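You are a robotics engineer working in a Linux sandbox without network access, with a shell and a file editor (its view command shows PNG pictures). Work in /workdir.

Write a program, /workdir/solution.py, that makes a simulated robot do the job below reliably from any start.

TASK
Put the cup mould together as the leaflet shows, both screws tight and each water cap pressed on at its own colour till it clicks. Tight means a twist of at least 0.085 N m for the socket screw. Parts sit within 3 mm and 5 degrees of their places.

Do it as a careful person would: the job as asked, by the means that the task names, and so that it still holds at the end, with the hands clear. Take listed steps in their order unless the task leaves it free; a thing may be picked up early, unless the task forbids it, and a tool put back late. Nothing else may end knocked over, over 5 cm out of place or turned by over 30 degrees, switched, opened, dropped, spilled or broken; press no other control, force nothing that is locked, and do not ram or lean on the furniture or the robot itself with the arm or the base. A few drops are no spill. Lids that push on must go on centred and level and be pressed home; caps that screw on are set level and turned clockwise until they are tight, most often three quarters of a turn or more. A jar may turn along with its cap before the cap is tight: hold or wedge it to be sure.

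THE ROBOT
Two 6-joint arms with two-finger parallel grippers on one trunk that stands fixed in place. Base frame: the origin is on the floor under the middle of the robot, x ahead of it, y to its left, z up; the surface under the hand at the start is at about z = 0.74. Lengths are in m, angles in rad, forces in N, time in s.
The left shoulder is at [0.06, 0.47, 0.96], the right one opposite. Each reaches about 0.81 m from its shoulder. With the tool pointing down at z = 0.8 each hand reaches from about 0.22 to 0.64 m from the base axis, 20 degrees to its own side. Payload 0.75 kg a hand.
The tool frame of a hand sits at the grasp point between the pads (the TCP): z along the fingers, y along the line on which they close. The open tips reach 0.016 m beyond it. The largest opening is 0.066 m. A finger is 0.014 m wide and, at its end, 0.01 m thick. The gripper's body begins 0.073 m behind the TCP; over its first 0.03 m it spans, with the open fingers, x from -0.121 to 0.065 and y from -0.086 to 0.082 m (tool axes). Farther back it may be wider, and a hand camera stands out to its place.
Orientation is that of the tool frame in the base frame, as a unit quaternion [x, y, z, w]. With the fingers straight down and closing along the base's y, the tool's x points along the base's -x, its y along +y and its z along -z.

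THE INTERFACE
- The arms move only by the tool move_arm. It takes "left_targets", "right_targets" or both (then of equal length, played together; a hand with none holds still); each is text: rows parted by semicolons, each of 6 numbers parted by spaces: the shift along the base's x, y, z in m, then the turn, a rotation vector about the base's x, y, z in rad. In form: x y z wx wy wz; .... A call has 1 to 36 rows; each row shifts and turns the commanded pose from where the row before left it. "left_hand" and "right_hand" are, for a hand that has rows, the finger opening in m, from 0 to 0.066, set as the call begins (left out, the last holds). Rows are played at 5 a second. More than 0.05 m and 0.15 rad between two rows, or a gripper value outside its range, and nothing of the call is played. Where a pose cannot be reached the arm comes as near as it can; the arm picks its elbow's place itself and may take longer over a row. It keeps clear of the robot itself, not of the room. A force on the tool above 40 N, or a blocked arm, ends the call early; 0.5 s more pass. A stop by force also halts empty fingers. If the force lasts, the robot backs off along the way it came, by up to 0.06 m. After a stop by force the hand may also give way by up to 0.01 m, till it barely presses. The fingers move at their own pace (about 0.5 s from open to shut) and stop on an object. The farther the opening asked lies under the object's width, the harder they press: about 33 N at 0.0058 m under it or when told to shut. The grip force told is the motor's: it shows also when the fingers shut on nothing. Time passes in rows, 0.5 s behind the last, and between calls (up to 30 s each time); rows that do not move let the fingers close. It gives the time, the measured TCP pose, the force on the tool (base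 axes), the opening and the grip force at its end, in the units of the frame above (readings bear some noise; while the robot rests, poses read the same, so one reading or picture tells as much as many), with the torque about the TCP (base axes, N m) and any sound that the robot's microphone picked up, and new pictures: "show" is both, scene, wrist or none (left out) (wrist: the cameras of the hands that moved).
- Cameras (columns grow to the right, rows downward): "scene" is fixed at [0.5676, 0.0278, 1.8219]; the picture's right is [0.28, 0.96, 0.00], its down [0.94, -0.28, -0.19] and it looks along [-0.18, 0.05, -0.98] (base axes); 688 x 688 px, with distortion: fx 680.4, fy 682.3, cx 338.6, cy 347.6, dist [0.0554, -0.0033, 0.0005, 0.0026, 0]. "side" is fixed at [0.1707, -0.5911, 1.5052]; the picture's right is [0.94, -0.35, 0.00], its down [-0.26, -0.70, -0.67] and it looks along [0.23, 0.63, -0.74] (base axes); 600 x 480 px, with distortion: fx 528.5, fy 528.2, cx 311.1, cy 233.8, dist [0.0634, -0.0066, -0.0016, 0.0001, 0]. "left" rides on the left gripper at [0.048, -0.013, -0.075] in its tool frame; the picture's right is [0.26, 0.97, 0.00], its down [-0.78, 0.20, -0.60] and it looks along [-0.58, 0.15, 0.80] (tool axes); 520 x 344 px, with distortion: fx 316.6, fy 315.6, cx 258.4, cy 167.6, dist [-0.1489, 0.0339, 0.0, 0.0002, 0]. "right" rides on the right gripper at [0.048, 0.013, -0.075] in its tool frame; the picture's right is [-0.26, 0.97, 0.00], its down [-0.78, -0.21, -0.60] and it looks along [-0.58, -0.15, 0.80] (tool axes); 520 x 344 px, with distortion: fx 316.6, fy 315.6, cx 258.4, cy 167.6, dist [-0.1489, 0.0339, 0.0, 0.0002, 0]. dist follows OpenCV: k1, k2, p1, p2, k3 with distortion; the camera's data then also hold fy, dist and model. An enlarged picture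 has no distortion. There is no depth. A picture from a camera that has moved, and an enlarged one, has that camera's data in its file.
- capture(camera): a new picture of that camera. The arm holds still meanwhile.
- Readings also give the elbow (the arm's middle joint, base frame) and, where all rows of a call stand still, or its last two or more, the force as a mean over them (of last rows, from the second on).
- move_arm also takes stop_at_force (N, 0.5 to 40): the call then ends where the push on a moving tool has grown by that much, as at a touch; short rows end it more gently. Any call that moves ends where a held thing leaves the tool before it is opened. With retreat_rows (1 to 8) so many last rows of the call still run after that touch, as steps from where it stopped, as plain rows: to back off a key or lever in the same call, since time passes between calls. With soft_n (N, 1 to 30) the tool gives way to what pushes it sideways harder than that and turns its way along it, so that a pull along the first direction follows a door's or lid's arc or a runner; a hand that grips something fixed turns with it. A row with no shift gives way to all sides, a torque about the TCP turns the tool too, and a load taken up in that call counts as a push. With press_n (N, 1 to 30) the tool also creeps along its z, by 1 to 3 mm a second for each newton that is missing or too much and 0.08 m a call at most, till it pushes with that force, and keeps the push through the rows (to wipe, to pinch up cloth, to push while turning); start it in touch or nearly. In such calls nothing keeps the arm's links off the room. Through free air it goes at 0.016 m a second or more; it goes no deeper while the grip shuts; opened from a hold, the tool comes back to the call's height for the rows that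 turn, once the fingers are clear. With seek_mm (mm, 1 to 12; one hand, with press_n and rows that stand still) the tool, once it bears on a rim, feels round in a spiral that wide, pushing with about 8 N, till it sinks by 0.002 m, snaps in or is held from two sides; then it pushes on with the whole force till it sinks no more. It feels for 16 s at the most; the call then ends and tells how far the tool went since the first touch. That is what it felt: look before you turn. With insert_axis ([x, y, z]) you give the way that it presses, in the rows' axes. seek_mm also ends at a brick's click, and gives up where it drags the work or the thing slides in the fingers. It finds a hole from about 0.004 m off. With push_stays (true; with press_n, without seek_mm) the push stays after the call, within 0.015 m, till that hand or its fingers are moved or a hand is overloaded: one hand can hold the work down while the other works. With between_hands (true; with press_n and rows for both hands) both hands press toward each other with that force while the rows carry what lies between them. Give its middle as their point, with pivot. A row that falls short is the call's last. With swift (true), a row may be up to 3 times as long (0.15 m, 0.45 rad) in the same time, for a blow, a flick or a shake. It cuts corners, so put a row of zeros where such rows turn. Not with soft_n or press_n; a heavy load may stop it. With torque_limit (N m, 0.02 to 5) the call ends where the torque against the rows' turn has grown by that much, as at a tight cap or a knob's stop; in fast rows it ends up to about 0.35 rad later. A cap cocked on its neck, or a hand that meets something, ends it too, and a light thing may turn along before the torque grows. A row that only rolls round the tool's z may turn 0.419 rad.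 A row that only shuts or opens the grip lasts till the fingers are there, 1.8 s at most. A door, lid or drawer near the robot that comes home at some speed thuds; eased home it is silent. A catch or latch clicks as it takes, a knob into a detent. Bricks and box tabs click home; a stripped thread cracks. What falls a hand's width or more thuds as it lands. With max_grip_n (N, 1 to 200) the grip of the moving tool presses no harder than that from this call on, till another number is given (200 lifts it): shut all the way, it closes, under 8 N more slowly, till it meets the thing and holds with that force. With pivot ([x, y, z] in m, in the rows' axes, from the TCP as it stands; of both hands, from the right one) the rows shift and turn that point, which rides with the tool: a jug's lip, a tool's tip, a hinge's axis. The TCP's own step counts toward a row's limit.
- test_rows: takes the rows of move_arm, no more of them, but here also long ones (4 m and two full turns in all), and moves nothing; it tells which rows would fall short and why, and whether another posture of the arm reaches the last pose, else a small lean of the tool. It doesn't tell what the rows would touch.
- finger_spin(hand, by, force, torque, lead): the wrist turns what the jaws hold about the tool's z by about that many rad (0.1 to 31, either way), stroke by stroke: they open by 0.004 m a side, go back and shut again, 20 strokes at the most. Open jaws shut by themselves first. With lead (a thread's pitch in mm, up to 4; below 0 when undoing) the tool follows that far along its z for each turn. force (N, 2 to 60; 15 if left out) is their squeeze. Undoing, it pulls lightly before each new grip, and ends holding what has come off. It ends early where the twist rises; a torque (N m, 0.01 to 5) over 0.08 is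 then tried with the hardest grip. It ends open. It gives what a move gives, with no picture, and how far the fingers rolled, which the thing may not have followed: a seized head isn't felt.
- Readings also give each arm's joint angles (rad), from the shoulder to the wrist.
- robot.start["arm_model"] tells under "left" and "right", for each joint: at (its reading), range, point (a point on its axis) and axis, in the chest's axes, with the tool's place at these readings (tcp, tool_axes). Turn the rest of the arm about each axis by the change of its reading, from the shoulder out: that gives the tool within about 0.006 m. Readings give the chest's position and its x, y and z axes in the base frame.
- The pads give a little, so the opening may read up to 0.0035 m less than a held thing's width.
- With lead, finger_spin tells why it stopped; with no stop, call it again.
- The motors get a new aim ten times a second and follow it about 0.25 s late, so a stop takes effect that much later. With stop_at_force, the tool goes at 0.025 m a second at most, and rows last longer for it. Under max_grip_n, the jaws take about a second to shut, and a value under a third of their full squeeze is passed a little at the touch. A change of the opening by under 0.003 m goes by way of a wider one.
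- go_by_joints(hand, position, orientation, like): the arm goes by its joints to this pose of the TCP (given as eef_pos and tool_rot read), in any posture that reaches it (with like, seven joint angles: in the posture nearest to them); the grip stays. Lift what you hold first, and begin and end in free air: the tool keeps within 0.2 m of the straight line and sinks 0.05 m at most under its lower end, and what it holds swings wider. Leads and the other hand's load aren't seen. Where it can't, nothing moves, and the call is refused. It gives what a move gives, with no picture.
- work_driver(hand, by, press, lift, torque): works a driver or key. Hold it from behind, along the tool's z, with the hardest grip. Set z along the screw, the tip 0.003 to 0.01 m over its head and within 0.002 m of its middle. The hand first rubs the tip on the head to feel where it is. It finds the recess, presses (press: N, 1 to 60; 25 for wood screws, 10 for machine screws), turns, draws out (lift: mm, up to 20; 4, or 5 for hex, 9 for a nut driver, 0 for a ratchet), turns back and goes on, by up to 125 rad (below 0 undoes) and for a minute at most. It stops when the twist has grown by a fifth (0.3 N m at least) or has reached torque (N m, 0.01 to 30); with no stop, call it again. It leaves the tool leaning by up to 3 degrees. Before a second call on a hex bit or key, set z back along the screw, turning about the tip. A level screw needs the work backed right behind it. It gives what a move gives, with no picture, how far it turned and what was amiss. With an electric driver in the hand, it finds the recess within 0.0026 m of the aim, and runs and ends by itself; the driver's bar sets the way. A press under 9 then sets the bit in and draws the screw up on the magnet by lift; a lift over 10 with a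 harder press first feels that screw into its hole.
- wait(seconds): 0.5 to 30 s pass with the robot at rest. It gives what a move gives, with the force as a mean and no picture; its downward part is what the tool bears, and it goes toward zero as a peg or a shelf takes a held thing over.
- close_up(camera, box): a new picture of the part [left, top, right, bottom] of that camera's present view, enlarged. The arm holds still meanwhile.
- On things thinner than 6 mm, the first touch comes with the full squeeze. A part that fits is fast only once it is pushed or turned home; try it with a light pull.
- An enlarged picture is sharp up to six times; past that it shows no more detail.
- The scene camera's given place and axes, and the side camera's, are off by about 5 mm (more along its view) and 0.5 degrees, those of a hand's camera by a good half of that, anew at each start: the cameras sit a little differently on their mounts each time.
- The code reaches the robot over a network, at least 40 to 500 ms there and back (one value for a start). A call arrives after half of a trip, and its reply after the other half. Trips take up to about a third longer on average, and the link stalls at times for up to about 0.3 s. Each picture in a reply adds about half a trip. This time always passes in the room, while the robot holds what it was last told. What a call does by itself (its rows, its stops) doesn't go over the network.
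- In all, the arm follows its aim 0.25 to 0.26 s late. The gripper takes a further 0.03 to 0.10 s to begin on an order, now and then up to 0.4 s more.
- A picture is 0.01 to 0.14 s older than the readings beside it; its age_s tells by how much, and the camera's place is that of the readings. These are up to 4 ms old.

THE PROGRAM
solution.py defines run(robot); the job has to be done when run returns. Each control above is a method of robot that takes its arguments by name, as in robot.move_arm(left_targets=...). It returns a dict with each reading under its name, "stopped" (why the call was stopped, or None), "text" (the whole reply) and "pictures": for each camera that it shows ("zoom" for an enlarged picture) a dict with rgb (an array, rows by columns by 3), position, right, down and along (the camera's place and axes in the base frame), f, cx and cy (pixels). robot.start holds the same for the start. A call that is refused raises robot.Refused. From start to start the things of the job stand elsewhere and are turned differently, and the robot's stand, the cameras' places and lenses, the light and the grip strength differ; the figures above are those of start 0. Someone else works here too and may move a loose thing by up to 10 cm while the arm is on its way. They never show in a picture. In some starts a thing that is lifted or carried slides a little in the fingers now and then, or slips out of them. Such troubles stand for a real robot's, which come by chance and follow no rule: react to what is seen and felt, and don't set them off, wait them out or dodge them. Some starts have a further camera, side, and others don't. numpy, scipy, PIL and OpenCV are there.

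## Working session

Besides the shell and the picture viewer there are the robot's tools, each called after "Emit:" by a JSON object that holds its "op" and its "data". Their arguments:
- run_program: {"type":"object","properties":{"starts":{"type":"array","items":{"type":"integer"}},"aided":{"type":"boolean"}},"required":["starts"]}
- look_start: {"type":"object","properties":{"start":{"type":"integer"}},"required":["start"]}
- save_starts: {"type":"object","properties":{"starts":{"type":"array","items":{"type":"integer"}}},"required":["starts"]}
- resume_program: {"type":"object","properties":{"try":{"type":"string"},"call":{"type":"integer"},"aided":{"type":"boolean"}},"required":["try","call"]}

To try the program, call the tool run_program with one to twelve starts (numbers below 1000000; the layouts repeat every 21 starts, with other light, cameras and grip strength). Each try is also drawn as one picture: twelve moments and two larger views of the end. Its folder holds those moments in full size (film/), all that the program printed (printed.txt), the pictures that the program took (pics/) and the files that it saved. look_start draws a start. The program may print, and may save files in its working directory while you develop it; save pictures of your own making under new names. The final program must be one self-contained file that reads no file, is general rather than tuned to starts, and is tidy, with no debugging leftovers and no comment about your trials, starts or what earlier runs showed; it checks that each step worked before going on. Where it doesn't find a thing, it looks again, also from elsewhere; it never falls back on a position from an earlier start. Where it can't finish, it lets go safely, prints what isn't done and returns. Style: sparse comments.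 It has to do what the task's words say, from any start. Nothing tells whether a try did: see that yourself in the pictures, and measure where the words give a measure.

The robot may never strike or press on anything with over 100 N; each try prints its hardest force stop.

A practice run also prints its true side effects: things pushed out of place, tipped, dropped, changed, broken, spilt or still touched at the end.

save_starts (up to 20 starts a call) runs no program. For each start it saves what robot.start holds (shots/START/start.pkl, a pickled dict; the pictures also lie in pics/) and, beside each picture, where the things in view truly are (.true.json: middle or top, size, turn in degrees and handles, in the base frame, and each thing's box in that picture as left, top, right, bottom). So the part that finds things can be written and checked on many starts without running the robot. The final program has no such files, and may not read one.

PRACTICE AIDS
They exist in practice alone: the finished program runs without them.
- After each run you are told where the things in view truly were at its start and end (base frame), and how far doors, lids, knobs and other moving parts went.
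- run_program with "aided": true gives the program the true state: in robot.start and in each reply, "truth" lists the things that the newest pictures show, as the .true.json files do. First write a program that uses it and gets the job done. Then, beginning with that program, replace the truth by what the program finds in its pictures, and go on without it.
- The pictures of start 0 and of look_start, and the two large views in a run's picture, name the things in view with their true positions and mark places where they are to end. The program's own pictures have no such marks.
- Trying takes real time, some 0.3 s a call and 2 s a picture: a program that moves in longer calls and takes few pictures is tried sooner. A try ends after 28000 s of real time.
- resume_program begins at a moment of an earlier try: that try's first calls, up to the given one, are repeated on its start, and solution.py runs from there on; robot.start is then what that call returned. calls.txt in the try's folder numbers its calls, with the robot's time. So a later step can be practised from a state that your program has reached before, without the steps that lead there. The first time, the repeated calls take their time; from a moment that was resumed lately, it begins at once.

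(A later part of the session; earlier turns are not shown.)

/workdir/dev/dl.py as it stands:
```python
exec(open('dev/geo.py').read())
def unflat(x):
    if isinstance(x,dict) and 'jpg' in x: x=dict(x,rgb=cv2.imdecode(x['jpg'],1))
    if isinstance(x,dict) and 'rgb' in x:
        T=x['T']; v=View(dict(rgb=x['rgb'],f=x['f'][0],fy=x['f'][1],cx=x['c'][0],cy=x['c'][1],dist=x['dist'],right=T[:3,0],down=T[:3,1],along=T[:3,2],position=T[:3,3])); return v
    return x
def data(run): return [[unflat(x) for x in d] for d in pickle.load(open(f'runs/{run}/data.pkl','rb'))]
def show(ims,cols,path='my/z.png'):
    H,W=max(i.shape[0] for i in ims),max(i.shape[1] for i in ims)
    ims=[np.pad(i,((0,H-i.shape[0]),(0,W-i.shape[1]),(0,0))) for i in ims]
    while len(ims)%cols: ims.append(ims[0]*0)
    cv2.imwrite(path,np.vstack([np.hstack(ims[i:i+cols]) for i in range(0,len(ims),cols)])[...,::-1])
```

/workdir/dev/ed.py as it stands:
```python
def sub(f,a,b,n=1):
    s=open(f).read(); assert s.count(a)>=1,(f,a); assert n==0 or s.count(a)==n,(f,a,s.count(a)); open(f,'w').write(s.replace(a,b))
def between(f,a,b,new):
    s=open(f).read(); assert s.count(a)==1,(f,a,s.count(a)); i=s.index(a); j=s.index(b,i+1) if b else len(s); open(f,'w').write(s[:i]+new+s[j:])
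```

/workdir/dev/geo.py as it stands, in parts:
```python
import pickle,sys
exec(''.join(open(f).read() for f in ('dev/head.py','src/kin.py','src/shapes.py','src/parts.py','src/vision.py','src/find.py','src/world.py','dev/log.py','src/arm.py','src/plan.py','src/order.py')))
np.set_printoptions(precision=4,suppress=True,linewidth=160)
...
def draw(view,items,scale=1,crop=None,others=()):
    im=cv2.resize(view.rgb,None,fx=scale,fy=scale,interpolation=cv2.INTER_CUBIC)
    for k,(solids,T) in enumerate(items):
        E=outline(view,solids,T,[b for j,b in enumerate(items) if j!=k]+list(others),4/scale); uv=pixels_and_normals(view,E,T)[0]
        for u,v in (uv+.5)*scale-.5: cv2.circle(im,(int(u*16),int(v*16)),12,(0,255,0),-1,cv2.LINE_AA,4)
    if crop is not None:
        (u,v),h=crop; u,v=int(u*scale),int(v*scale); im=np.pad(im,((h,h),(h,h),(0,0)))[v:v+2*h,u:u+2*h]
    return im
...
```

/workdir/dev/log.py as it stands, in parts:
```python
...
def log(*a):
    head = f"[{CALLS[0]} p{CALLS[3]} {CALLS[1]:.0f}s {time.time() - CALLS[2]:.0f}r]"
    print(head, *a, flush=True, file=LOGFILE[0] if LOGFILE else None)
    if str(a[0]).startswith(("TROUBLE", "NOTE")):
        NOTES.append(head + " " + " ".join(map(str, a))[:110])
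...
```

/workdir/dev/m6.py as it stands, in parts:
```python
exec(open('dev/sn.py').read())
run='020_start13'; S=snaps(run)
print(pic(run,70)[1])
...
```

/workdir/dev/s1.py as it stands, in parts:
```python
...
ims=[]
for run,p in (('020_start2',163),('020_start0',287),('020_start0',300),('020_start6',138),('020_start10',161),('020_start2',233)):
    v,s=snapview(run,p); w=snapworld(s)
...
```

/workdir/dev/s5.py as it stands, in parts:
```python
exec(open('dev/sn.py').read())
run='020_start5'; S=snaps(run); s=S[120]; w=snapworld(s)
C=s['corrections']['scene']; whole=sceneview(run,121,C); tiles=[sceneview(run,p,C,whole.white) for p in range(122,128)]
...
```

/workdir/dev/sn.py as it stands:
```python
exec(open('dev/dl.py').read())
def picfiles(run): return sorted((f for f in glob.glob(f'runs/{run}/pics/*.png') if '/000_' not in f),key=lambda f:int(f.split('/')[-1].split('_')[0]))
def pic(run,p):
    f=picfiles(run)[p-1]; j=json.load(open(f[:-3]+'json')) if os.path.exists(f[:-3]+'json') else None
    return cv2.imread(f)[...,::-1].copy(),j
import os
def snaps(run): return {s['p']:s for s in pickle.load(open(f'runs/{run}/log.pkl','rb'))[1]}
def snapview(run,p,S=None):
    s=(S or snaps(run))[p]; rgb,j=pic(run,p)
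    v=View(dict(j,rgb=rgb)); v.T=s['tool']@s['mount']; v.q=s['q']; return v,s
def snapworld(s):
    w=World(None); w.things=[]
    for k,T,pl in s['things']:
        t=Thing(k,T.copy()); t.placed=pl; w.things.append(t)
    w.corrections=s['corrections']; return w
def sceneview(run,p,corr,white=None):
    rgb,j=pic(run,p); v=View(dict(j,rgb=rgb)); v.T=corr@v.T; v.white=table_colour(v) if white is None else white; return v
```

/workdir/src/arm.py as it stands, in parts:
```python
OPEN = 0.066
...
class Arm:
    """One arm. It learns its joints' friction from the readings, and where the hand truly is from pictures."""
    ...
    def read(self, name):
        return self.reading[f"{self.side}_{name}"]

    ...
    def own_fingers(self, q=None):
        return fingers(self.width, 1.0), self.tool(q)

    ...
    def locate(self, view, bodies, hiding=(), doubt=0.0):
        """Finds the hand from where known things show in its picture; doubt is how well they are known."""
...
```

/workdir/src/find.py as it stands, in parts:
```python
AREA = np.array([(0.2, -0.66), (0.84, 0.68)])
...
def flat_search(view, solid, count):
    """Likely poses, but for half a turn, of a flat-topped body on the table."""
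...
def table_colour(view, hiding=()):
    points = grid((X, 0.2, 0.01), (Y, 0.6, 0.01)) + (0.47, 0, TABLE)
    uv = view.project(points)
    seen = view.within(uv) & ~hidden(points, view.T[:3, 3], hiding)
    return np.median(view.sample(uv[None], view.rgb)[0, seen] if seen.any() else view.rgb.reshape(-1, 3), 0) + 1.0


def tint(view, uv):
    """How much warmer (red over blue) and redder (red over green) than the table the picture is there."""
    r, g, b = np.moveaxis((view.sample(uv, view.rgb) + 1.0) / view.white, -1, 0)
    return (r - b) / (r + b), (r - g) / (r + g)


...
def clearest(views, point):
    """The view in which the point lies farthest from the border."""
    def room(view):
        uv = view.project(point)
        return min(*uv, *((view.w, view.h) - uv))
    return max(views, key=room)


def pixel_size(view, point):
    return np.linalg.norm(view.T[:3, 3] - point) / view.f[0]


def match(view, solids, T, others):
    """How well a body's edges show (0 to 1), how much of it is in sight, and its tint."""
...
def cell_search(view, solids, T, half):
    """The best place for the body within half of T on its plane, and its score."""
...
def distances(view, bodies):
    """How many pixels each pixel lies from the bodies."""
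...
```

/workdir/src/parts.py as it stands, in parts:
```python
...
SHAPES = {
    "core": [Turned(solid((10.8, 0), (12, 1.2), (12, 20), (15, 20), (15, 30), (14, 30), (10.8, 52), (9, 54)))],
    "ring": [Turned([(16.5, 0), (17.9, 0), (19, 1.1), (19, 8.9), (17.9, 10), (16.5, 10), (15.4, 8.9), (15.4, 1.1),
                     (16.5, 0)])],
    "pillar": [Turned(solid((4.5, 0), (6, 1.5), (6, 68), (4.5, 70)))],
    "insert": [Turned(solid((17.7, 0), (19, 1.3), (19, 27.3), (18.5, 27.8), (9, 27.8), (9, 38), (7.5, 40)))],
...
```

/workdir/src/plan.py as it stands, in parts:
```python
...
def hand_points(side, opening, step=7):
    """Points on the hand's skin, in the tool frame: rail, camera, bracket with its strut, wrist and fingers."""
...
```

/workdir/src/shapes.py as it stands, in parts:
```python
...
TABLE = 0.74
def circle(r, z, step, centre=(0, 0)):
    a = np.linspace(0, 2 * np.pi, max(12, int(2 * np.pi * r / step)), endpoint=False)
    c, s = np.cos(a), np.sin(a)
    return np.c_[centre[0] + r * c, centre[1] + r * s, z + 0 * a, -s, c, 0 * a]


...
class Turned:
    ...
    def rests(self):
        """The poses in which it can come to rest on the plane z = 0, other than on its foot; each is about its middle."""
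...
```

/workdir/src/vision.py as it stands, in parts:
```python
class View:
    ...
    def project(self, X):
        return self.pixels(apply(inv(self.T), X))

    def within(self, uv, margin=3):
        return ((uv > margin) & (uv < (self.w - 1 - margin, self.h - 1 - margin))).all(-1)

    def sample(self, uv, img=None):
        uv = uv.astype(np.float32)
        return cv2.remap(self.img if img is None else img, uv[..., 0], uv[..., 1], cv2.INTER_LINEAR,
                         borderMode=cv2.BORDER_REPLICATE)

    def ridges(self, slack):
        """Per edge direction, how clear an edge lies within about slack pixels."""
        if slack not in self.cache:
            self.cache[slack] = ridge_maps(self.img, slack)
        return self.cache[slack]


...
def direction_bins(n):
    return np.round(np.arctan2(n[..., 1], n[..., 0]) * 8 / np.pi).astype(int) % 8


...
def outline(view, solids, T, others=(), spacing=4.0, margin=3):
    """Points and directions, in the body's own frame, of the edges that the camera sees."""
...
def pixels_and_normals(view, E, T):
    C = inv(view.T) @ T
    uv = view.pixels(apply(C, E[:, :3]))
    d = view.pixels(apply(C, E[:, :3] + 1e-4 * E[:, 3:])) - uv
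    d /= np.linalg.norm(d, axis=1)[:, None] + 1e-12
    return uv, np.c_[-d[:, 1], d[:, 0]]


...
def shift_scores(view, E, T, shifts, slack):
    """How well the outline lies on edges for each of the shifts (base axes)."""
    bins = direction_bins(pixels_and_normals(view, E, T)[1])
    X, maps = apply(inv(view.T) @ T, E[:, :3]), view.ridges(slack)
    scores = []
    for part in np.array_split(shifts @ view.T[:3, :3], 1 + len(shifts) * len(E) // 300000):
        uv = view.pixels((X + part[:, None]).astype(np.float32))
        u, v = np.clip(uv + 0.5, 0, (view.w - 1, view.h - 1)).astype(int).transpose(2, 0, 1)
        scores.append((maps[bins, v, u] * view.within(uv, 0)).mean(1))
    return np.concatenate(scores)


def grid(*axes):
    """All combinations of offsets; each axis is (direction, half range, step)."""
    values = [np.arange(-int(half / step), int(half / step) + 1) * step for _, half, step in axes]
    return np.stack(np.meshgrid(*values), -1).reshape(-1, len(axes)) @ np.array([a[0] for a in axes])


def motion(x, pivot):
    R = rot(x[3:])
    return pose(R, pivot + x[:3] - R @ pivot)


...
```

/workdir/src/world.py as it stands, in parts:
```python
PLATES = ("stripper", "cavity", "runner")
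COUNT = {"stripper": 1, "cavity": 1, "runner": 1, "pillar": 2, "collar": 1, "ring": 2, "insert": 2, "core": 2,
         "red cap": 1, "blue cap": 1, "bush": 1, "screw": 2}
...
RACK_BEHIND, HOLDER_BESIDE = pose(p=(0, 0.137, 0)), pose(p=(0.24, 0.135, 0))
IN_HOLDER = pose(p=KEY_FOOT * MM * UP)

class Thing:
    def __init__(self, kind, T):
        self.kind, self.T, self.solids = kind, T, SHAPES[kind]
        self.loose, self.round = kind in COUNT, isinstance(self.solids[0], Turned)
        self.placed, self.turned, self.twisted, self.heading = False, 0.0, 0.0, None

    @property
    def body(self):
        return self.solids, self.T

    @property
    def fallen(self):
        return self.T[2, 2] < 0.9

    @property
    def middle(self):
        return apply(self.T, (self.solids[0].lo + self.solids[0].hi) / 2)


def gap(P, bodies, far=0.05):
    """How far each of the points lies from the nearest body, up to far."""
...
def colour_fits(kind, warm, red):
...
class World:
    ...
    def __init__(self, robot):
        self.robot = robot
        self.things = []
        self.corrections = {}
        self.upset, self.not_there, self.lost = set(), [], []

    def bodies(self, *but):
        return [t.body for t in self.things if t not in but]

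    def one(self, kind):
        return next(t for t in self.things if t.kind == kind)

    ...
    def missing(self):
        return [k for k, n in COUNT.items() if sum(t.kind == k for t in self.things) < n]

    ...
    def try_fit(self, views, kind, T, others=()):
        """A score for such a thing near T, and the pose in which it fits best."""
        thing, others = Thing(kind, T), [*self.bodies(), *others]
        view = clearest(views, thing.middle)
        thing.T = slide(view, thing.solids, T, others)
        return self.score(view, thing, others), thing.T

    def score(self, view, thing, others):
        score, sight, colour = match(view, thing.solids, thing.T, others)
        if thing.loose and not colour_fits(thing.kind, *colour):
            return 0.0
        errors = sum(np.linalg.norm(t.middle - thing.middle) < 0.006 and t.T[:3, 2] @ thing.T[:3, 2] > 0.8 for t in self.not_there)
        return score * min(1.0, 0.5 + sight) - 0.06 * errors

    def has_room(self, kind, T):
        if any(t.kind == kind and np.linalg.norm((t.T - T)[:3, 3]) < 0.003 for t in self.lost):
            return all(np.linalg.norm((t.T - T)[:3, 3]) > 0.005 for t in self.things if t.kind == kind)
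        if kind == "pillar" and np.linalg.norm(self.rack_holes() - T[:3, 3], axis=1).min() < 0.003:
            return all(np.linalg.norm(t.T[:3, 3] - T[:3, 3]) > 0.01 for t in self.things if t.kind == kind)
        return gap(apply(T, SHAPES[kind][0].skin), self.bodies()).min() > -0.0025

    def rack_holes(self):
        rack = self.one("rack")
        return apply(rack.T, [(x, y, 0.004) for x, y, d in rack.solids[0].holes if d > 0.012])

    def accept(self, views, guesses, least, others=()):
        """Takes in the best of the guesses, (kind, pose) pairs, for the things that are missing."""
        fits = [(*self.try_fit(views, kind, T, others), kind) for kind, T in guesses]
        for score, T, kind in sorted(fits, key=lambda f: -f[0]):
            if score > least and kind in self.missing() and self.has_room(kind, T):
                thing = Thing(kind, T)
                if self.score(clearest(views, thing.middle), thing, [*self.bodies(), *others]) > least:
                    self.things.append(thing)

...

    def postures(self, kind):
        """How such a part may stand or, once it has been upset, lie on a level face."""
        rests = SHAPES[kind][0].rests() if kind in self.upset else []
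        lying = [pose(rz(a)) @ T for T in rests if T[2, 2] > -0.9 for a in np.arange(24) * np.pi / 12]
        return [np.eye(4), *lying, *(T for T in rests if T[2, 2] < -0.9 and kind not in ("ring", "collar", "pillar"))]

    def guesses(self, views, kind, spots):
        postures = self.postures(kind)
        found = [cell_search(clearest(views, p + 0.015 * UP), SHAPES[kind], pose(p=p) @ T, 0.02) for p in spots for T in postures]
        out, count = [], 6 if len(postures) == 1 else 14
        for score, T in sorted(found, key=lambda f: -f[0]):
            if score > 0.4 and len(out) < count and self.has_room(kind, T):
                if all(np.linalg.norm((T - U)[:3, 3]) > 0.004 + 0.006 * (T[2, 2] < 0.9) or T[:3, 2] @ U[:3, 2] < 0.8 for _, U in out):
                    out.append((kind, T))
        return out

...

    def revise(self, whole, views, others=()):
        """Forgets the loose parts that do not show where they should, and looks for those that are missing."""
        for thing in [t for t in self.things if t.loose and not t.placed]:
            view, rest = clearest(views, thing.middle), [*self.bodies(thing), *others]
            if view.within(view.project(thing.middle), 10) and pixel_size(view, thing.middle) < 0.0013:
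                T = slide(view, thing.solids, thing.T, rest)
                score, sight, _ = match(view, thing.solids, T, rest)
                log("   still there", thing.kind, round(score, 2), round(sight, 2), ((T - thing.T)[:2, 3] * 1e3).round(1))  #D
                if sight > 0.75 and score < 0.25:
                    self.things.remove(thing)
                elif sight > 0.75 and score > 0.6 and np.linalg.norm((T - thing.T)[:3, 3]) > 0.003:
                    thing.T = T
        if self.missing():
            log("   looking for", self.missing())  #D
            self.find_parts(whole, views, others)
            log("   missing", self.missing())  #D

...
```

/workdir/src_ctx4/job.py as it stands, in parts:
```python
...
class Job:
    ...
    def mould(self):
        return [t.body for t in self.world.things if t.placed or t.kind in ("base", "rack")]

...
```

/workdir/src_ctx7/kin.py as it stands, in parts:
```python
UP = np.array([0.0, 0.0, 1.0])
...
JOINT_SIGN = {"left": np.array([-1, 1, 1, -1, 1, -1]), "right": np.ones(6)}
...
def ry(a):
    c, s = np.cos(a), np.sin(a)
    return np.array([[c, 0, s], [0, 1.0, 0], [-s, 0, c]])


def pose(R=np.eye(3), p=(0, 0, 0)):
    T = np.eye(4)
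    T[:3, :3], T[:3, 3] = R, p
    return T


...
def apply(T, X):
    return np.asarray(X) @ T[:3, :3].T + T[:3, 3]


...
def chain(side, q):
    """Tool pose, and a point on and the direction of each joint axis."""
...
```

View /workdir/my/z.png

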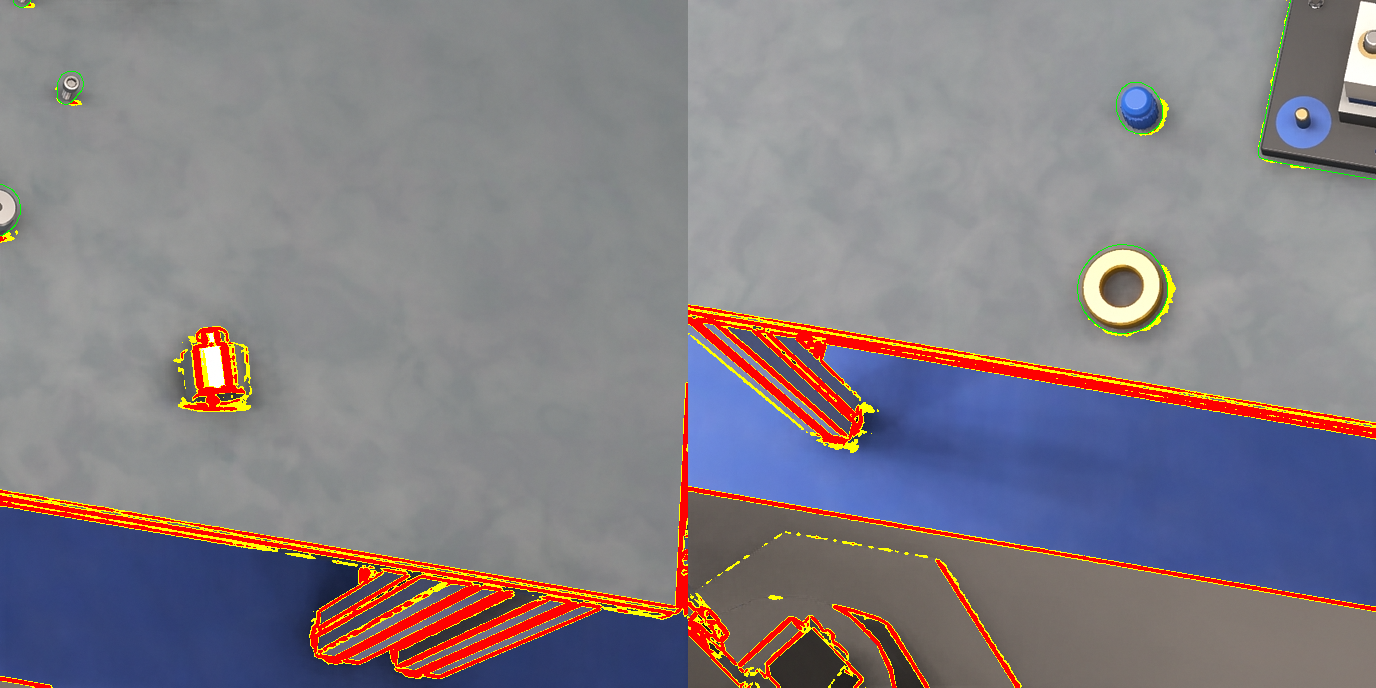

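```bash
cd /workdir; export OMP_NUM_THREADS=1 OPENBLAS_NUM_THREADS=1; cp -r src src_ctx8; cat >> src/find.py <<'E'


def on_table(view, uv):
    """Whether the picture has the table's tint at these places."""
    return np.abs(tint(view, uv)).max(0) < 0.06


def novelty(view, thing, others):
    """Near 1 where edges that no other thing explains fill the thing's outline, with bare table around."""
    own, free, edges = distances(view, [thing.body]), distances(view, others) > 4, view.ridges(2).max(0)
    ring = free & (own > 4) & (own < 4 + 0.006 / pixel_size(view, thing.middle))
    inside, around = (free & (own < 3) & (edges > 0.5)).sum(), (ring & (edges > 0.62)).sum()
    foreign = ~on_table(view, np.argwhere(ring)[None, :30000, ::-1]) if ring.any() else np.zeros(1)
    return inside / (inside + 5 * around + foreign.sum() + 0.3 * (free & (own > 0) & (own < 1.5)).sum() + 10)
E
cat > dev/e1.py <<'E'
exec(open('dev/ed.py').read())
f='src/world.py'
between(f,'    def score(self, view','    def rack_holes','''    def score(self, view, thing, others):
        score, sight, colour = match(view, thing.solids, thing.T, others)
        score *= min(1.0, 0.5 + sight)
        if not thing.loose or score < 0.3:
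            return score
        if not colour_fits(thing.kind, *colour):
            return 0.0
        errors = sum(np.linalg.norm(t.middle - thing.middle) < 0.008 and t.T[:3, 2] @ thing.T[:3, 2] > 0.8 for t in self.not_there)
        if not self.expected(thing.kind, thing.T):
            on_mould = apply(thing.T, thing.solids[0].skin)[:, 2].min() > TABLE + 0.008
            score = score - 0.18 if on_mould else score * min(1.0, 0.25 + 0.85 * novelty(view, thing, others))
        return score - 0.12 * errors

    def expected(self, kind, T):
        """Whether T is a place in the rack, or the one in which such a part was last known."""
        places = [t.T[:3, 3] for t in self.lost if t.kind == kind] + list(self.rack_holes()) * (kind == "pillar")
        return T[2, 2] > 0.9 and any(np.linalg.norm(p - T[:3, 3]) < 0.003 for p in places)

    def has_room(self, kind, T):
        middle = Thing(kind, T).middle
        if any(t.kind == kind and np.linalg.norm(t.middle - middle) < 0.008 for t in self.things):
            return False
        return self.expected(kind, T) or gap(np.vstack([middle, apply(T, SHAPES[kind][0].skin)]), self.bodies()).min() > -0.0025

''')
between(f,'    def accept(self','    def postures','''    def accept(self, views, guesses, others=()):
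        """Takes in the best of the guesses, (kind, pose) pairs, for the things that are missing."""
        fits = [(*self.try_fit(views, kind, T, others), kind) for kind, T in guesses]
        for score, T, kind in sorted(fits, key=lambda f: -f[0]):
            if score > LIKELY and kind in self.missing() and self.has_room(kind, T):
                thing = Thing(kind, T)
                if self.score(clearest(views, thing.middle), thing, [*self.bodies(), *others]) > LIKELY:
                    self.things.append(thing)
                    log("   found", kind, round(score, 2), T[:3, 3], T[:3, 2].round(2))  #D

    def strange_spots(self, views, others):
        """Places on the table near which a picture shows edges that no known thing explains."""
        spots = np.array([(x, y, TABLE) for x in np.arange(*AREA[:, 0], 0.04) for y in np.arange(*AREA[:, 1], 0.04)])
        strange, around = {}, grid((X, 0.04, 0.01), (Y, 0.04, 0.01))
        for view in views:
            edges = (view.ridges(2).max(0) > 0.56) & (distances(view, [*self.bodies(), *others]) > 4)
            strange[view] = cv2.distanceTransform((~edges).astype(np.uint8), cv2.DIST_L2, 3)
        for spot in spots:
            view = clearest(views, spot + 0.01 * UP)
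            uv, reach = view.project(spot + 0.01 * UP), 0.036 / pixel_size(view, spot)
            if reach > 20 and view.within(uv, -reach / 2) and view.sample(uv[None, None], strange[view])[0, 0] < reach:
                if on_table(view, view.project(spot + around)[None]).mean() > 0.2:
                    yield spot

''')
between(f,'    def guesses(self','    def revise','''    def guesses(self, views, kind, spots, others):
        postures, out = self.postures(kind), []
        found = [cell_search(clearest(views, p + 0.015 * UP), SHAPES[kind], pose(p=p) @ T, 0.02) for p in spots for T in postures]
        for score, T in sorted(found, key=lambda f: -f[0]):
            if score > 0.35 and len(out) < 12 + len(postures) and self.has_room(kind, T):
                if all(np.linalg.norm((T - U)[:3, 3]) > 0.004 + 0.006 * (T[2, 2] < 0.9) or T[:3, 2] @ U[:3, 2] < 0.8 for U in out):
                    out.append(T)
        scores = [self.score(clearest(views, T[:3, 3]), Thing(kind, T), [*self.bodies(), *others]) + 0.1 * (1 - k / len(out))
                  for k, T in enumerate(out)]
        return [(kind, out[k]) for k in np.argsort(scores)[::-1][:6 if len(postures) == 1 else 10]]

    def decks(self):
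        """Places on the mould where a part may have been left."""
        top, spots = self.top(), apply(self.one("base").T, grid((X, 0.12, 0.04), (Y, 0.04, 0.04)) + 0.012 * UP)
        return [*spots, *apply(top.T, grid((X, 0.08, 0.04), (Y, 0.01, 0.01)) + top.solids[0].hi[2] * UP)]

    def find_parts(self, whole, views, others=(), on_mould=False):
        """Looks for the parts that are missing, on the table, in the rack and, if asked, on the mould."""
        likely = [(t.kind, t.T) for t in self.lost] + [("pillar", pose(p=p)) for p in self.rack_holes()]
        for group in (PLATES, [k for k in COUNT if k not in (*PLATES, "screw")], ["screw"]):
            kinds = [k for k in self.missing() if k in group]
            if group is PLATES:
                guesses = [(k, T) for k in kinds for T in flat_search(whole, SHAPES[k][0], 4)]
            else:
                spots = [*self.strange_spots(views, others), *self.decks() * on_mould] if kinds else []
                guesses = [g for k in kinds for g in self.guesses(views, k, spots, others)]
                log("   spots", len(spots)) if kinds else 0  #D
            self.accept(views, guesses + [g for g in likely if g[0] in kinds], others)

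''')
sub(f,'self.find_parts(whole, views, others)\n','self.find_parts(whole, views, others, self.on_mould)\n')
sub(f,'self.upset, self.not_there, self.lost = set(), [], []','self.upset, self.not_there, self.lost, self.on_mould = set(), [], [], False')
sub(f,'IN_HOLDER = pose','LIKELY = 0.42\nIN_HOLDER = pose')
E
python3 dev/e1.py
sed -i 's/self.find_parts(whole, views, others, self.on_mould)/self.find_parts(whole, views, others)/; s/def find_parts(self, whole, views, others=(), on_mould=False)/def find_parts(self, whole, views, others=())/; s/self.decks() \* on_mould\]/self.decks() * self.on_mould]/; s/in the rack and, if asked, on the mould/in the rack and, if need be, on the mould/' src/world.py
cat >> dev/sn.py <<'E'
def snaparm(s):
    a=Arm.__new__(Arm); a.side=s['side']; a.errors=s['errors'].copy(); a.cov=s['cov'].copy(); a.mount=s['mount']; a.load=None
    a.reading={a.side+'_joint angles':np.insert(s['q']*JOINT_SIGN[a.side],2,0),a.side+'_gripper_width':s['width']}; return a
def handview(run,p,S,w):
    v,s=snapview(run,p,S); a=snaparm(s); a.locate(v,w.bodies(w.one('leaflet')),doubt=0.001); v.white=table_colour(v,[a.own_fingers(),*w.bodies()]); return v,a
E
cat > dev/s6.py <<'E'
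exec(open('dev/sn.py').read())
for st in sys.argv[1:]:
    run='020_start'+st; S=snaps(run); p0=min(S); ps=sorted(S)
    w=snapworld(S[p0]); old=[t for t in w.things if t.loose]; w.things=[t for t in w.things if not t.loose]
    C=w.corrections['scene']; whole=sceneview(run,1,C); tiles=[sceneview(run,p,C,whole.white) for p in range(3,p0)]
    t0=time.time(); L=[]; log=lambda *a:L.append(a); w.find_parts(whole,tiles)
    print(st,round(time.time()-t0),'s',w.missing(),[a[1] for a in L if 'spots' in a[0]],sorted((float(a[2]),a[1]) for a in L if 'found' in a[0])[:5])
    for t in w.things:
        if t.loose and not any(o.kind==t.kind and np.linalg.norm(o.middle-t.middle)<0.002 for o in old): print('  new',t.kind,t.T[:3,3])
E
python3 dev/s6.py 0 2 5 & python3 dev/s6.py 6 10 13; wait
```

```text
0 25 s [] [175, 151] [(0.67, 'blue cap'), (0.69, 'runner'), (0.72, 'pillar'), (0.73, 'red cap'), (0.74, 'bush')]
2 22 s [] [187, 155] [(0.59, 'bush'), (0.6, 'core'), (0.63, 'core'), (0.63, 'pillar'), (0.66, 'pillar')]
5 25 s ['bush'] [166, 148] [(0.61, 'pillar'), (0.62, 'pillar'), (0.66, 'screw'), (0.67, 'core'), (0.68, 'screw')]
6 28 s [] [203, 188] [(0.56, 'bush'), (0.69, 'pillar'), (0.71, 'core'), (0.72, 'insert'), (0.72, 'pillar')]
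10 20 s [] [137, 100] [(0.57, 'bush'), (0.59, 'core'), (0.62, 'pillar'), (0.64, 'core'), (0.66, 'pillar')]
13 26 s [] [178, 156] [(0.57, 'red cap'), (0.6, 'pillar'), (0.63, 'core'), (0.65, 'pillar'), (0.7, 'blue cap')]
  new screw [0.6695 0.1564 0.74  ]
```

```bash
cd /workdir; export OMP_NUM_THREADS=1 OPENBLAS_NUM_THREADS=1; grep -m1 "missing" runs/020_start5/log.txt; cat > dev/s7.py <<'E'
exec(open('dev/sn.py').read())
L=[]; log=lambda *a:L.append(a)
def rep(name,t0): print(name,round(time.time()-t0),'s',[a[1:] for a in L if 'found' in a[0] or 'spots' in a[0]]); L.clear()
if sys.argv[1]=='a':
    run='020_start5'; S=snaps(run); p0=min(S); w=snapworld(S[p0]); C=w.corrections['scene']
    whole=sceneview(run,1,C); tiles=[sceneview(run,p,C,whole.white) for p in range(3,p0)]
    b=w.one('bush'); v=clearest(tiles,b.middle); print(match(v,b.solids,b.T,w.bodies(b)),novelty(v,b,w.bodies(b)),b.T[:3,3],[ (np.linalg.norm(s-b.T[:3,3])).round(3) for s in w.strange_spots(tiles,[]) if np.linalg.norm(s-b.T[:3,3])<0.04])
    w=snapworld(S[120]); w.upset={'insert'}; print(w.missing())
    whole=sceneview(run,121,C); tiles=[sceneview(run,p,C,whole.white) for p in range(122,128)]
    ims=[]; spots=list(w.strange_spots(tiles,[])); im=whole.rgb.copy()
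    for q in spots: cv2.circle(im,tuple(whole.project(q).astype(int).tolist()),3,(255,0,0),-1)
    show([im,draw(v,[b.body],5,(v.project(b.middle),340))],2)
    t0=time.time(); w.find_parts(whole,tiles); rep('scene',t0)
    for p in [p for p in sorted(S) if 88<p<121]:
        w=snapworld(S[p]); w.upset={'insert'}
        if 'insert' in w.missing() and S[p]['load'] is None:
            v,a=handview(run,p,S,w); t0=time.time(); w.find_parts(v,[v],[a.own_fingers()]); rep(('hand',p,v.project(np.array([.392,-.132,.76])).round()),t0)
else:
    for run,ps,kind in (('020_start2',(234,235,237,238,241,242,245),'screw'),('020_start13',range(50,80),'pillar')):
        S=snaps(run)
        for p in ps:
            if p in S and S[p]['load'] is None:
                w=snapworld(S[p]); w.upset={kind}
                if kind in w.missing():
                    w.on_mould=kind=='screw'
                    v,a=handview(run,p,S,w); t0=time.time(); w.find_parts(v,[v],[a.own_fingers()]); rep((run,p),t0)
E
timeout 500 python3 dev/s7.py a > my/a.txt 2>&1 & timeout 500 python3 dev/s7.py b > my/b.txt 2>&1; wait; cut -c1-200 my/a.txt my/b.txt
```

```text
[11 p8 16s 108r] missing []
(0.7433549761772156, 1.0, [0.034814471596313984, 0.021558117588234883]) 0.606884658751741 [0.4775 0.0127 0.74  ] [np.float64(0.038), np.float64(0.033), np.float64(0.008)]
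['insert']
scene 43 s [(123,), ('insert', np.float64(0.45), array([ 0.3848, -0.1322,  0.759 ]), array([0.98, 0.22, 0.  ]))]
('hand', 90, array([162.,  95.])) 10 s [(46,), ('insert', np.float64(0.43), array([ 0.3929, -0.1053,  0.7724]), array([ 0.39, -0.63, -0.67]))]
('hand', 91, array([162., 101.])) 11 s [(47,), ('insert', 0.44, array([ 0.398 , -0.1172,  0.78  ]), array([-0.,  0., -1.]))]
('hand', 92, array([243.,  89.])) 11 s [(61,), ('insert', np.float64(0.49), array([ 0.382 , -0.1357,  0.759 ]), array([ 0.97,  0.24, -0.  ]))]
('hand', 93, array([242.,  95.])) 12 s [(64,), ('insert', 0.51, array([ 0.3795, -0.1335,  0.759 ]), array([ 1.  ,  0.09, -0.  ]))]
('hand', 94, array([163., 154.])) 11 s [(53,), ('insert', np.float64(0.46), array([ 0.4043, -0.115 ,  0.78  ]), array([-0., -0., -1.]))]
('hand', 95, array([167., 155.])) 8 s [(49,), ('insert', np.float64(0.47), array([ 0.4034, -0.1142,  0.78  ]), array([ 0., -0., -1.]))]
('hand', 118, array([443.,  -2.])) 4 s [(27,)]
('hand', 119, array([445., 131.])) 6 s [(40,)]
('hand', 120, array([212., -88.])) 4 s [(33,)]
<string>:461: RuntimeWarning: Mean of empty slice.
numpy/_core/_methods.py:136: RuntimeWarning: invalid value encountered in divide
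  ret = um.true_divide(
('020_start2', 234) 6 s [(83,)]
('020_start2', 235) 7 s [(82,), ('screw', 0.43, array([ 0.4276, -0.0901,  0.8269]), array([-0.96, -0.26,  0.11]))]
('020_start2', 237) 3 s [(60,)]
('020_start2', 238) 4 s [(62,)]
('020_start2', 241) 5 s [(65,)]
('020_start2', 242) 2 s [(38,)]
('020_start2', 245) 4 s [(61,)]
('020_start13', 70) 3 s [(36,), ('pillar', 0.52, array([0.6404, 0.1895, 0.744 ]), array([0., 0., 1.]))]
('020_start13', 71) 3 s [(33,), ('pillar', 0.5, array([0.6425, 0.1893, 0.744 ]), array([0., 0., 1.]))]
('020_start13', 72) 5 s [(56,), ('pillar', 0.5, array([0.6409, 0.1885, 0.744 ]), array([-0.,  0.,  1.]))]
('020_start13', 73) 5 s [(56,), ('pillar', 0.5, array([0.6419, 0.1896, 0.744 ]), array([ 0., -0.,  1.]))]
```

View /workdir/my/z.png

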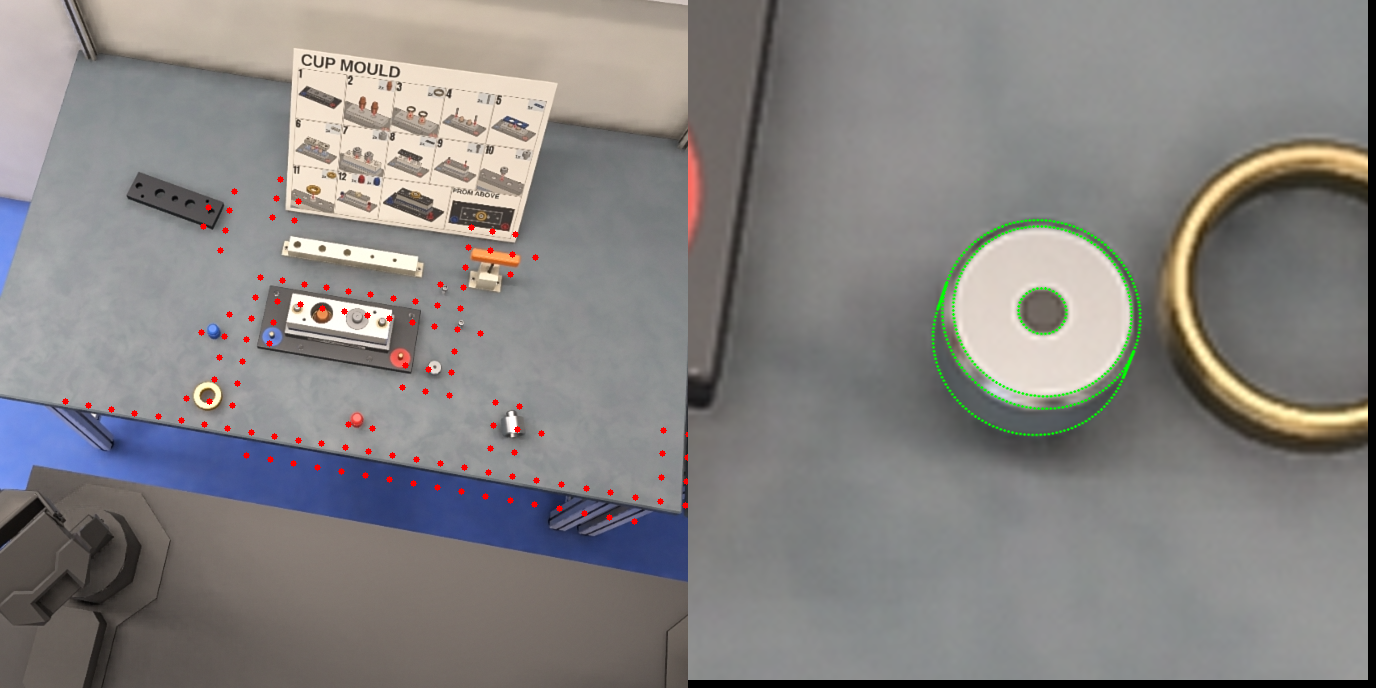

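```bash
cd /workdir; export OMP_NUM_THREADS=1 OPENBLAS_NUM_THREADS=1; cat > dev/e1.py <<'E'
exec(open('dev/ed.py').read())
f='src/world.py'
between(f,'    def find_parts(self','    def revise','''    def find_parts(self, whole, views, others=()):
        """Looks for the parts that are missing, on the table, in the rack and, if need be, on the mould."""
        likely = [(t.kind, t.T) for t in self.lost] + [("pillar", pose(p=p)) for p in self.rack_holes()]
        for group in (PLATES, [k for k in COUNT if k not in (*PLATES, "screw")], ["screw"]):
            known = 0
            while known < len(self.things) and (kinds := [k for k in self.missing() if k in group]):
                known = len(self.things)
                if group is PLATES:
                    guesses = [(k, T) for k in kinds for T in flat_search(whole, SHAPES[k][0], 4)]
                else:
                    spots = [*self.strange_spots(views, others), *self.decks() * self.on_mould]
                    guesses = [g for k in kinds for g in self.guesses(views, k, spots, others)]
                    log("   spots", len(spots))  #D
                self.accept(views, guesses + [g for g in likely if g[0] in kinds], others)

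    def best_posture(self, thing, looks):
        """The score and the pose with which a part fits best in all these pictures, each with the fingers in it."""
        def fit(T, half, step, slack):
            shifts = grid((X, half, step), (Y, half, step))
            scores = sum(shift_scores(view, outline(view, thing.solids, T, (), 3, -1e4), T, shifts, slack) for view, _ in looks)
            return scores.max(), pose(p=shifts[scores.argmax()]) @ T

        spot, found = pose(p=[*thing.middle[:2], thing.level]), []
        for _, T in sorted((fit(spot @ T, 0.03, 0.003, 4) for T in self.postures(thing.kind)), key=first)[-16:]:
            spins = (motion(np.r_[0, 0, 0, a * UP], Thing(thing.kind, T).middle) for a in np.linspace(-0.12, 0.12, 5))
            T = max((fit(spin @ T, 0.003, 0.00075, 2) for spin in spins), key=first)[1]
            scores = [self.score(view, Thing(thing.kind, T), [*self.bodies(thing), hand]) for view, hand in looks]
            found.append((np.mean(sorted(scores)[-3:]), T))
        log("   postures", [(round(float(s), 2), *T[:3, 2].round(1).tolist()) for s, T in sorted(found, key=first)[::-1][:5]])  #D
        return max(found, key=first)

''')
sub(f,'''            on_mould = apply(thing.T, thing.solids[0].skin)[:, 2].min() > TABLE + 0.008
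            score = score - 0.18 if on_mould else score * min(1.0, 0.25 + 0.85 * novelty(view, thing, others))
''','''            score *= 0.7 if thing.level > TABLE + 0.008 else min(1.0, 0.25 + 0.85 * novelty(view, thing, others))
''')
sub(f,'''    @property
    def middle(self):''','''    @property
    def level(self):
        """The height of the face on which a round part rests."""
        r, z = self.solids[0].profile.T
        return self.T[2, 3] + (z * self.T[2, 2] - r * np.hypot(*self.T[:2, 2])).min()

    @property
    def middle(self):''')
sub(f,'score *= 0.7 if thing.level > TABLE + 0.008 else','score *= 0.7 if thing.round and thing.level > TABLE + 0.008 else')
sub(f,'''            edges = (view.ridges(2).max(0) > 0.56) & (distances(view, [*self.bodies(), *others]) > 4)
''','''            edges = (view.ridges(2).max(0) > 0.56) & (distances(view, [*self.bodies(), *others]) > 6)
''')
sub(f,'if not thing.loose or score < 0.3:','if not thing.loose or score < 0.15:')
sub('src/vision.py','''    bins = direction_bins(pixels_and_normals(view, E, T)[1])
''','''    if not len(E):
        return np.zeros(len(shifts))
    bins = direction_bins(pixels_and_normals(view, E, T)[1])
''')
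E
python3 dev/e1.py; cat > dev/s8.py <<'E'
exec(open('dev/sn.py').read())
run='020_start5'; S=snaps(run); w=snapworld(S[90]); w.upset={'insert'}
log0=log; log=lambda *a:None
V={p:handview(run,p,S,w) for p in (90,92,94,93)}; log=lambda *a:print(*a)
for ps in ((90,92,94),(90,94),(90,92),(92,94)):
    t=Thing('insert',pose(ry(np.pi),[0.404,-0.115,0.78])); t0=time.time()
    sc,T=w.best_posture(t,[(V[p][0],V[p][1].own_fingers()) for p in ps]); print(ps,round(sc,2),T[:3,3],round(time.time()-t0))
    if len(ps)==3: show([draw(V[p][0],[(t.solids,T)],4,(V[p][0].project(T[:3,3]),220)) for p in ps],3)
E
python3 dev/s8.py & python3 dev/s6.py 5 13; wait
```

```text
   postures [(0.32, 0.0, 0.0, 1.0), (0.31, 1.0, 0.1, 0.0), (0.31, 1.0, 0.3, 0.0), (0.3, -0.0, -1.0, 0.0), (0.3, 0.2, -1.0, 0.0)]
(90, 92, 94) 0.32 [ 0.4003 -0.1285  0.74  ] 3
   postures [(0.38, 0.1, -1.0, 0.0), (0.37, 0.3, -0.9, 0.0), (0.36, 0.5, -0.6, -0.7), (0.36, 0.4, -0.9, 0.0), (0.36, -0.3, 0.7, -0.7)]
(90, 94) 0.38 [ 0.3998 -0.1084  0.759 ] 2
   postures [(0.33, 1.0, 0.1, 0.0), (0.32, 1.0, 0.3, 0.0), (0.28, -0.0, -1.0, 0.0), (0.27, 0.0, 0.0, 1.0), (0.27, -1.0, -0.1, 0.0)]
(90, 92) 0.33 [ 0.3847 -0.1316  0.759 ] 2
   postures [(0.33, 0.0, 0.0, 1.0), (0.33, 1.0, 0.1, 0.0), (0.32, 1.0, 0.3, 0.0), (0.3, 0.9, 0.4, 0.0), (0.27, -1.0, -0.1, 0.0)]
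(92, 94) 0.33 [ 0.3995 -0.1293  0.74  ] 2
5 22 s [] [141, 114, 112] [(0.57, 'bush'), (0.61, 'pillar'), (0.62, 'pillar'), (0.66, 'screw'), (0.67, 'core')]
13 24 s [] [163, 126] [(0.57, 'red cap'), (0.6, 'pillar'), (0.63, 'core'), (0.65, 'pillar'), (0.7, 'blue cap')]
  new screw [0.6695 0.1564 0.74  ]
```

View /workdir/my/z.png

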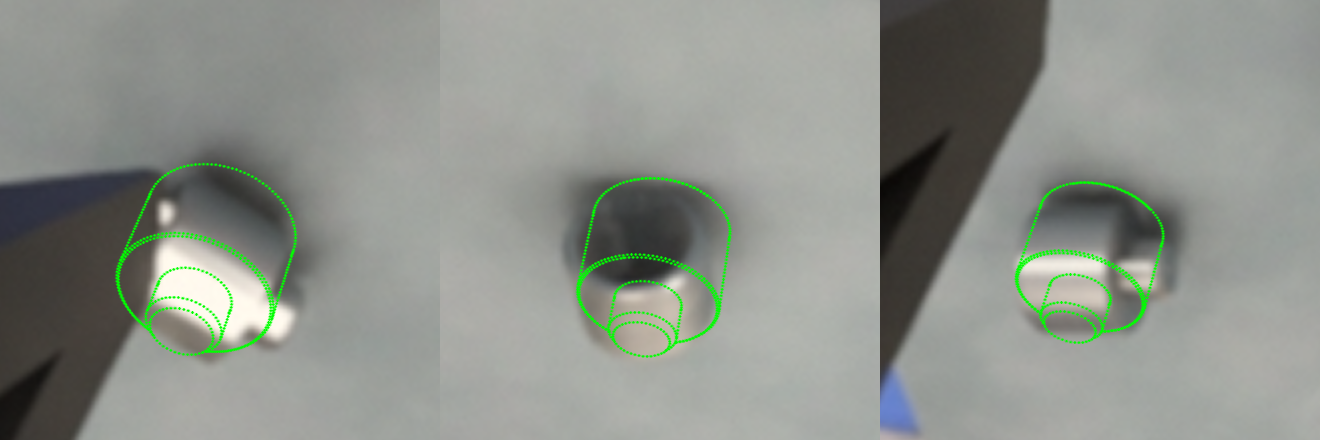

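```bash
cd /workdir; export OMP_NUM_THREADS=1 OPENBLAS_NUM_THREADS=1; grep -n "def chain" -A16 src/kin.py; grep -c "other arm" runs/*/log.txt | grep -v ":0"; cat > dev/s9.py <<'E'
exec(open('dev/sn.py').read()); exec(open('src/scout.py').read())
def links(a):
    T,P,_=chain(a.side,a.q); return {'upper':np.linspace(P[1],P[2],15),'fore':np.linspace(P[2],P[3],15),'hand':apply(T,hand_points(a.side,OPEN,20))}
for run in ('020_start2','020_start0','020_start6','020_start10'):
    S=snaps(run); last={}; seen=set()
    for p in sorted(S):
        s=S[p]; last[s['side']]=s; o=last.get('left' if s['side']=='right' else 'right')
        if o and o['load'] is not None and s['load'] is None and o['things'][o['load']][0] in('screw','key'):
            key=(tuple(s['q'].round(1)[[0,2]]),tuple(o['q'].round(1)[[0,2]]))
            if key in seen: continue
            seen.add(key); A,B=links(snaparm(s)),links(snaparm(o))
            d={a[0]+b[0]:int(cKDTree(A[a]).query(B[b])[0].min()*1e3) for a in A for b in B}
            if min(d['hh']-60,d['hf']-110,d['fh']-110,d['ff']-170)<0: print(run,p,{k:v for k,v in d.items() if 'u' not in k})
E
python3 dev/s9.py
```

```text
53:def chain(side, q):
54-    """Tool pose, and a point on and the direction of each joint axis."""
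55-    p, R = SHOULDER[side], np.eye(3)
56-    points, axes = [], []
57-    links = (None, ELBOW, FOREARM * UP, None, None, HAND * UP)
58-    for j, link in enumerate(links):
59-        pitch = j in (1, 2, 4)
60-        points.append(p)
61-        axes.append(R[:, 1 if pitch else 2])
62-        R = R @ (ry if pitch else rz)(q[j])
63-        if link is not None:
64-            p = p + R @ link
65-    return pose(R, p), np.array(points), np.array(axes)
66-
67-
68-def fk(side, q):
69-    return chain(side, q)[0]
runs/020_start2/log.txt:10
020_start2 129 {'ff': 200, 'fh': 234, 'hf': 65, 'hh': 76}
020_start2 137 {'ff': 203, 'fh': 236, 'hf': 67, 'hh': 76}
020_start2 168 {'ff': 246, 'fh': 221, 'hf': 119, 'hh': 58}
020_start2 182 {'ff': 244, 'fh': 220, 'hf': 116, 'hh': 57}
020_start2 209 {'ff': 268, 'fh': 211, 'hf': 109, 'hh': 57}
020_start2 211 {'ff': 167, 'fh': 205, 'hf': 47, 'hh': 48}
020_start2 213 {'ff': 154, 'fh': 203, 'hf': 35, 'hh': 50}
020_start2 219 {'ff': 168, 'fh': 201, 'hf': 52, 'hh': 46}
020_start0 122 {'ff': 154, 'fh': 199, 'hf': 54, 'hh': 38}
020_start0 230 {'ff': 153, 'fh': 219, 'hf': 57, 'hh': 58}
020_start0 260 {'ff': 153, 'fh': 218, 'hf': 55, 'hh': 58}
020_start0 267 {'ff': 179, 'fh': 212, 'hf': 49, 'hh': 55}
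020_start0 269 {'ff': 269, 'fh': 204, 'hf': 109, 'hh': 58}
020_start0 292 {'ff': 249, 'fh': 273, 'hf': 109, 'hh': 109}
020_start0 305 {'ff': 253, 'fh': 262, 'hf': 109, 'hh': 98}
020_start0 377 {'ff': 242, 'fh': 126, 'hf': 123, 'hh': 1}
020_start0 379 {'ff': 312, 'fh': 160, 'hf': 163, 'hh': 36}
020_start6 126 {'ff': 213, 'fh': 208, 'hf': 78, 'hh': 47}
020_start6 128 {'ff': 303, 'fh': 189, 'hf': 142, 'hh': 47}
020_start6 132 {'ff': 210, 'fh': 204, 'hf': 75, 'hh': 43}
020_start6 136 {'ff': 301, 'fh': 188, 'hf': 140, 'hh': 45}
020_start6 145 {'ff': 322, 'fh': 199, 'hf': 160, 'hh': 57}
020_start6 215 {'ff': 267, 'fh': 217, 'hf': 108, 'hh': 63}
020_start10 130 {'ff': 206, 'fh': 206, 'hf': 86, 'hh': 56}
020_start10 143 {'ff': 206, 'fh': 193, 'hf': 60, 'hh': 37}
020_start10 210 {'ff': 192, 'fh': 77, 'hf': 80, 'hh': 0}
```

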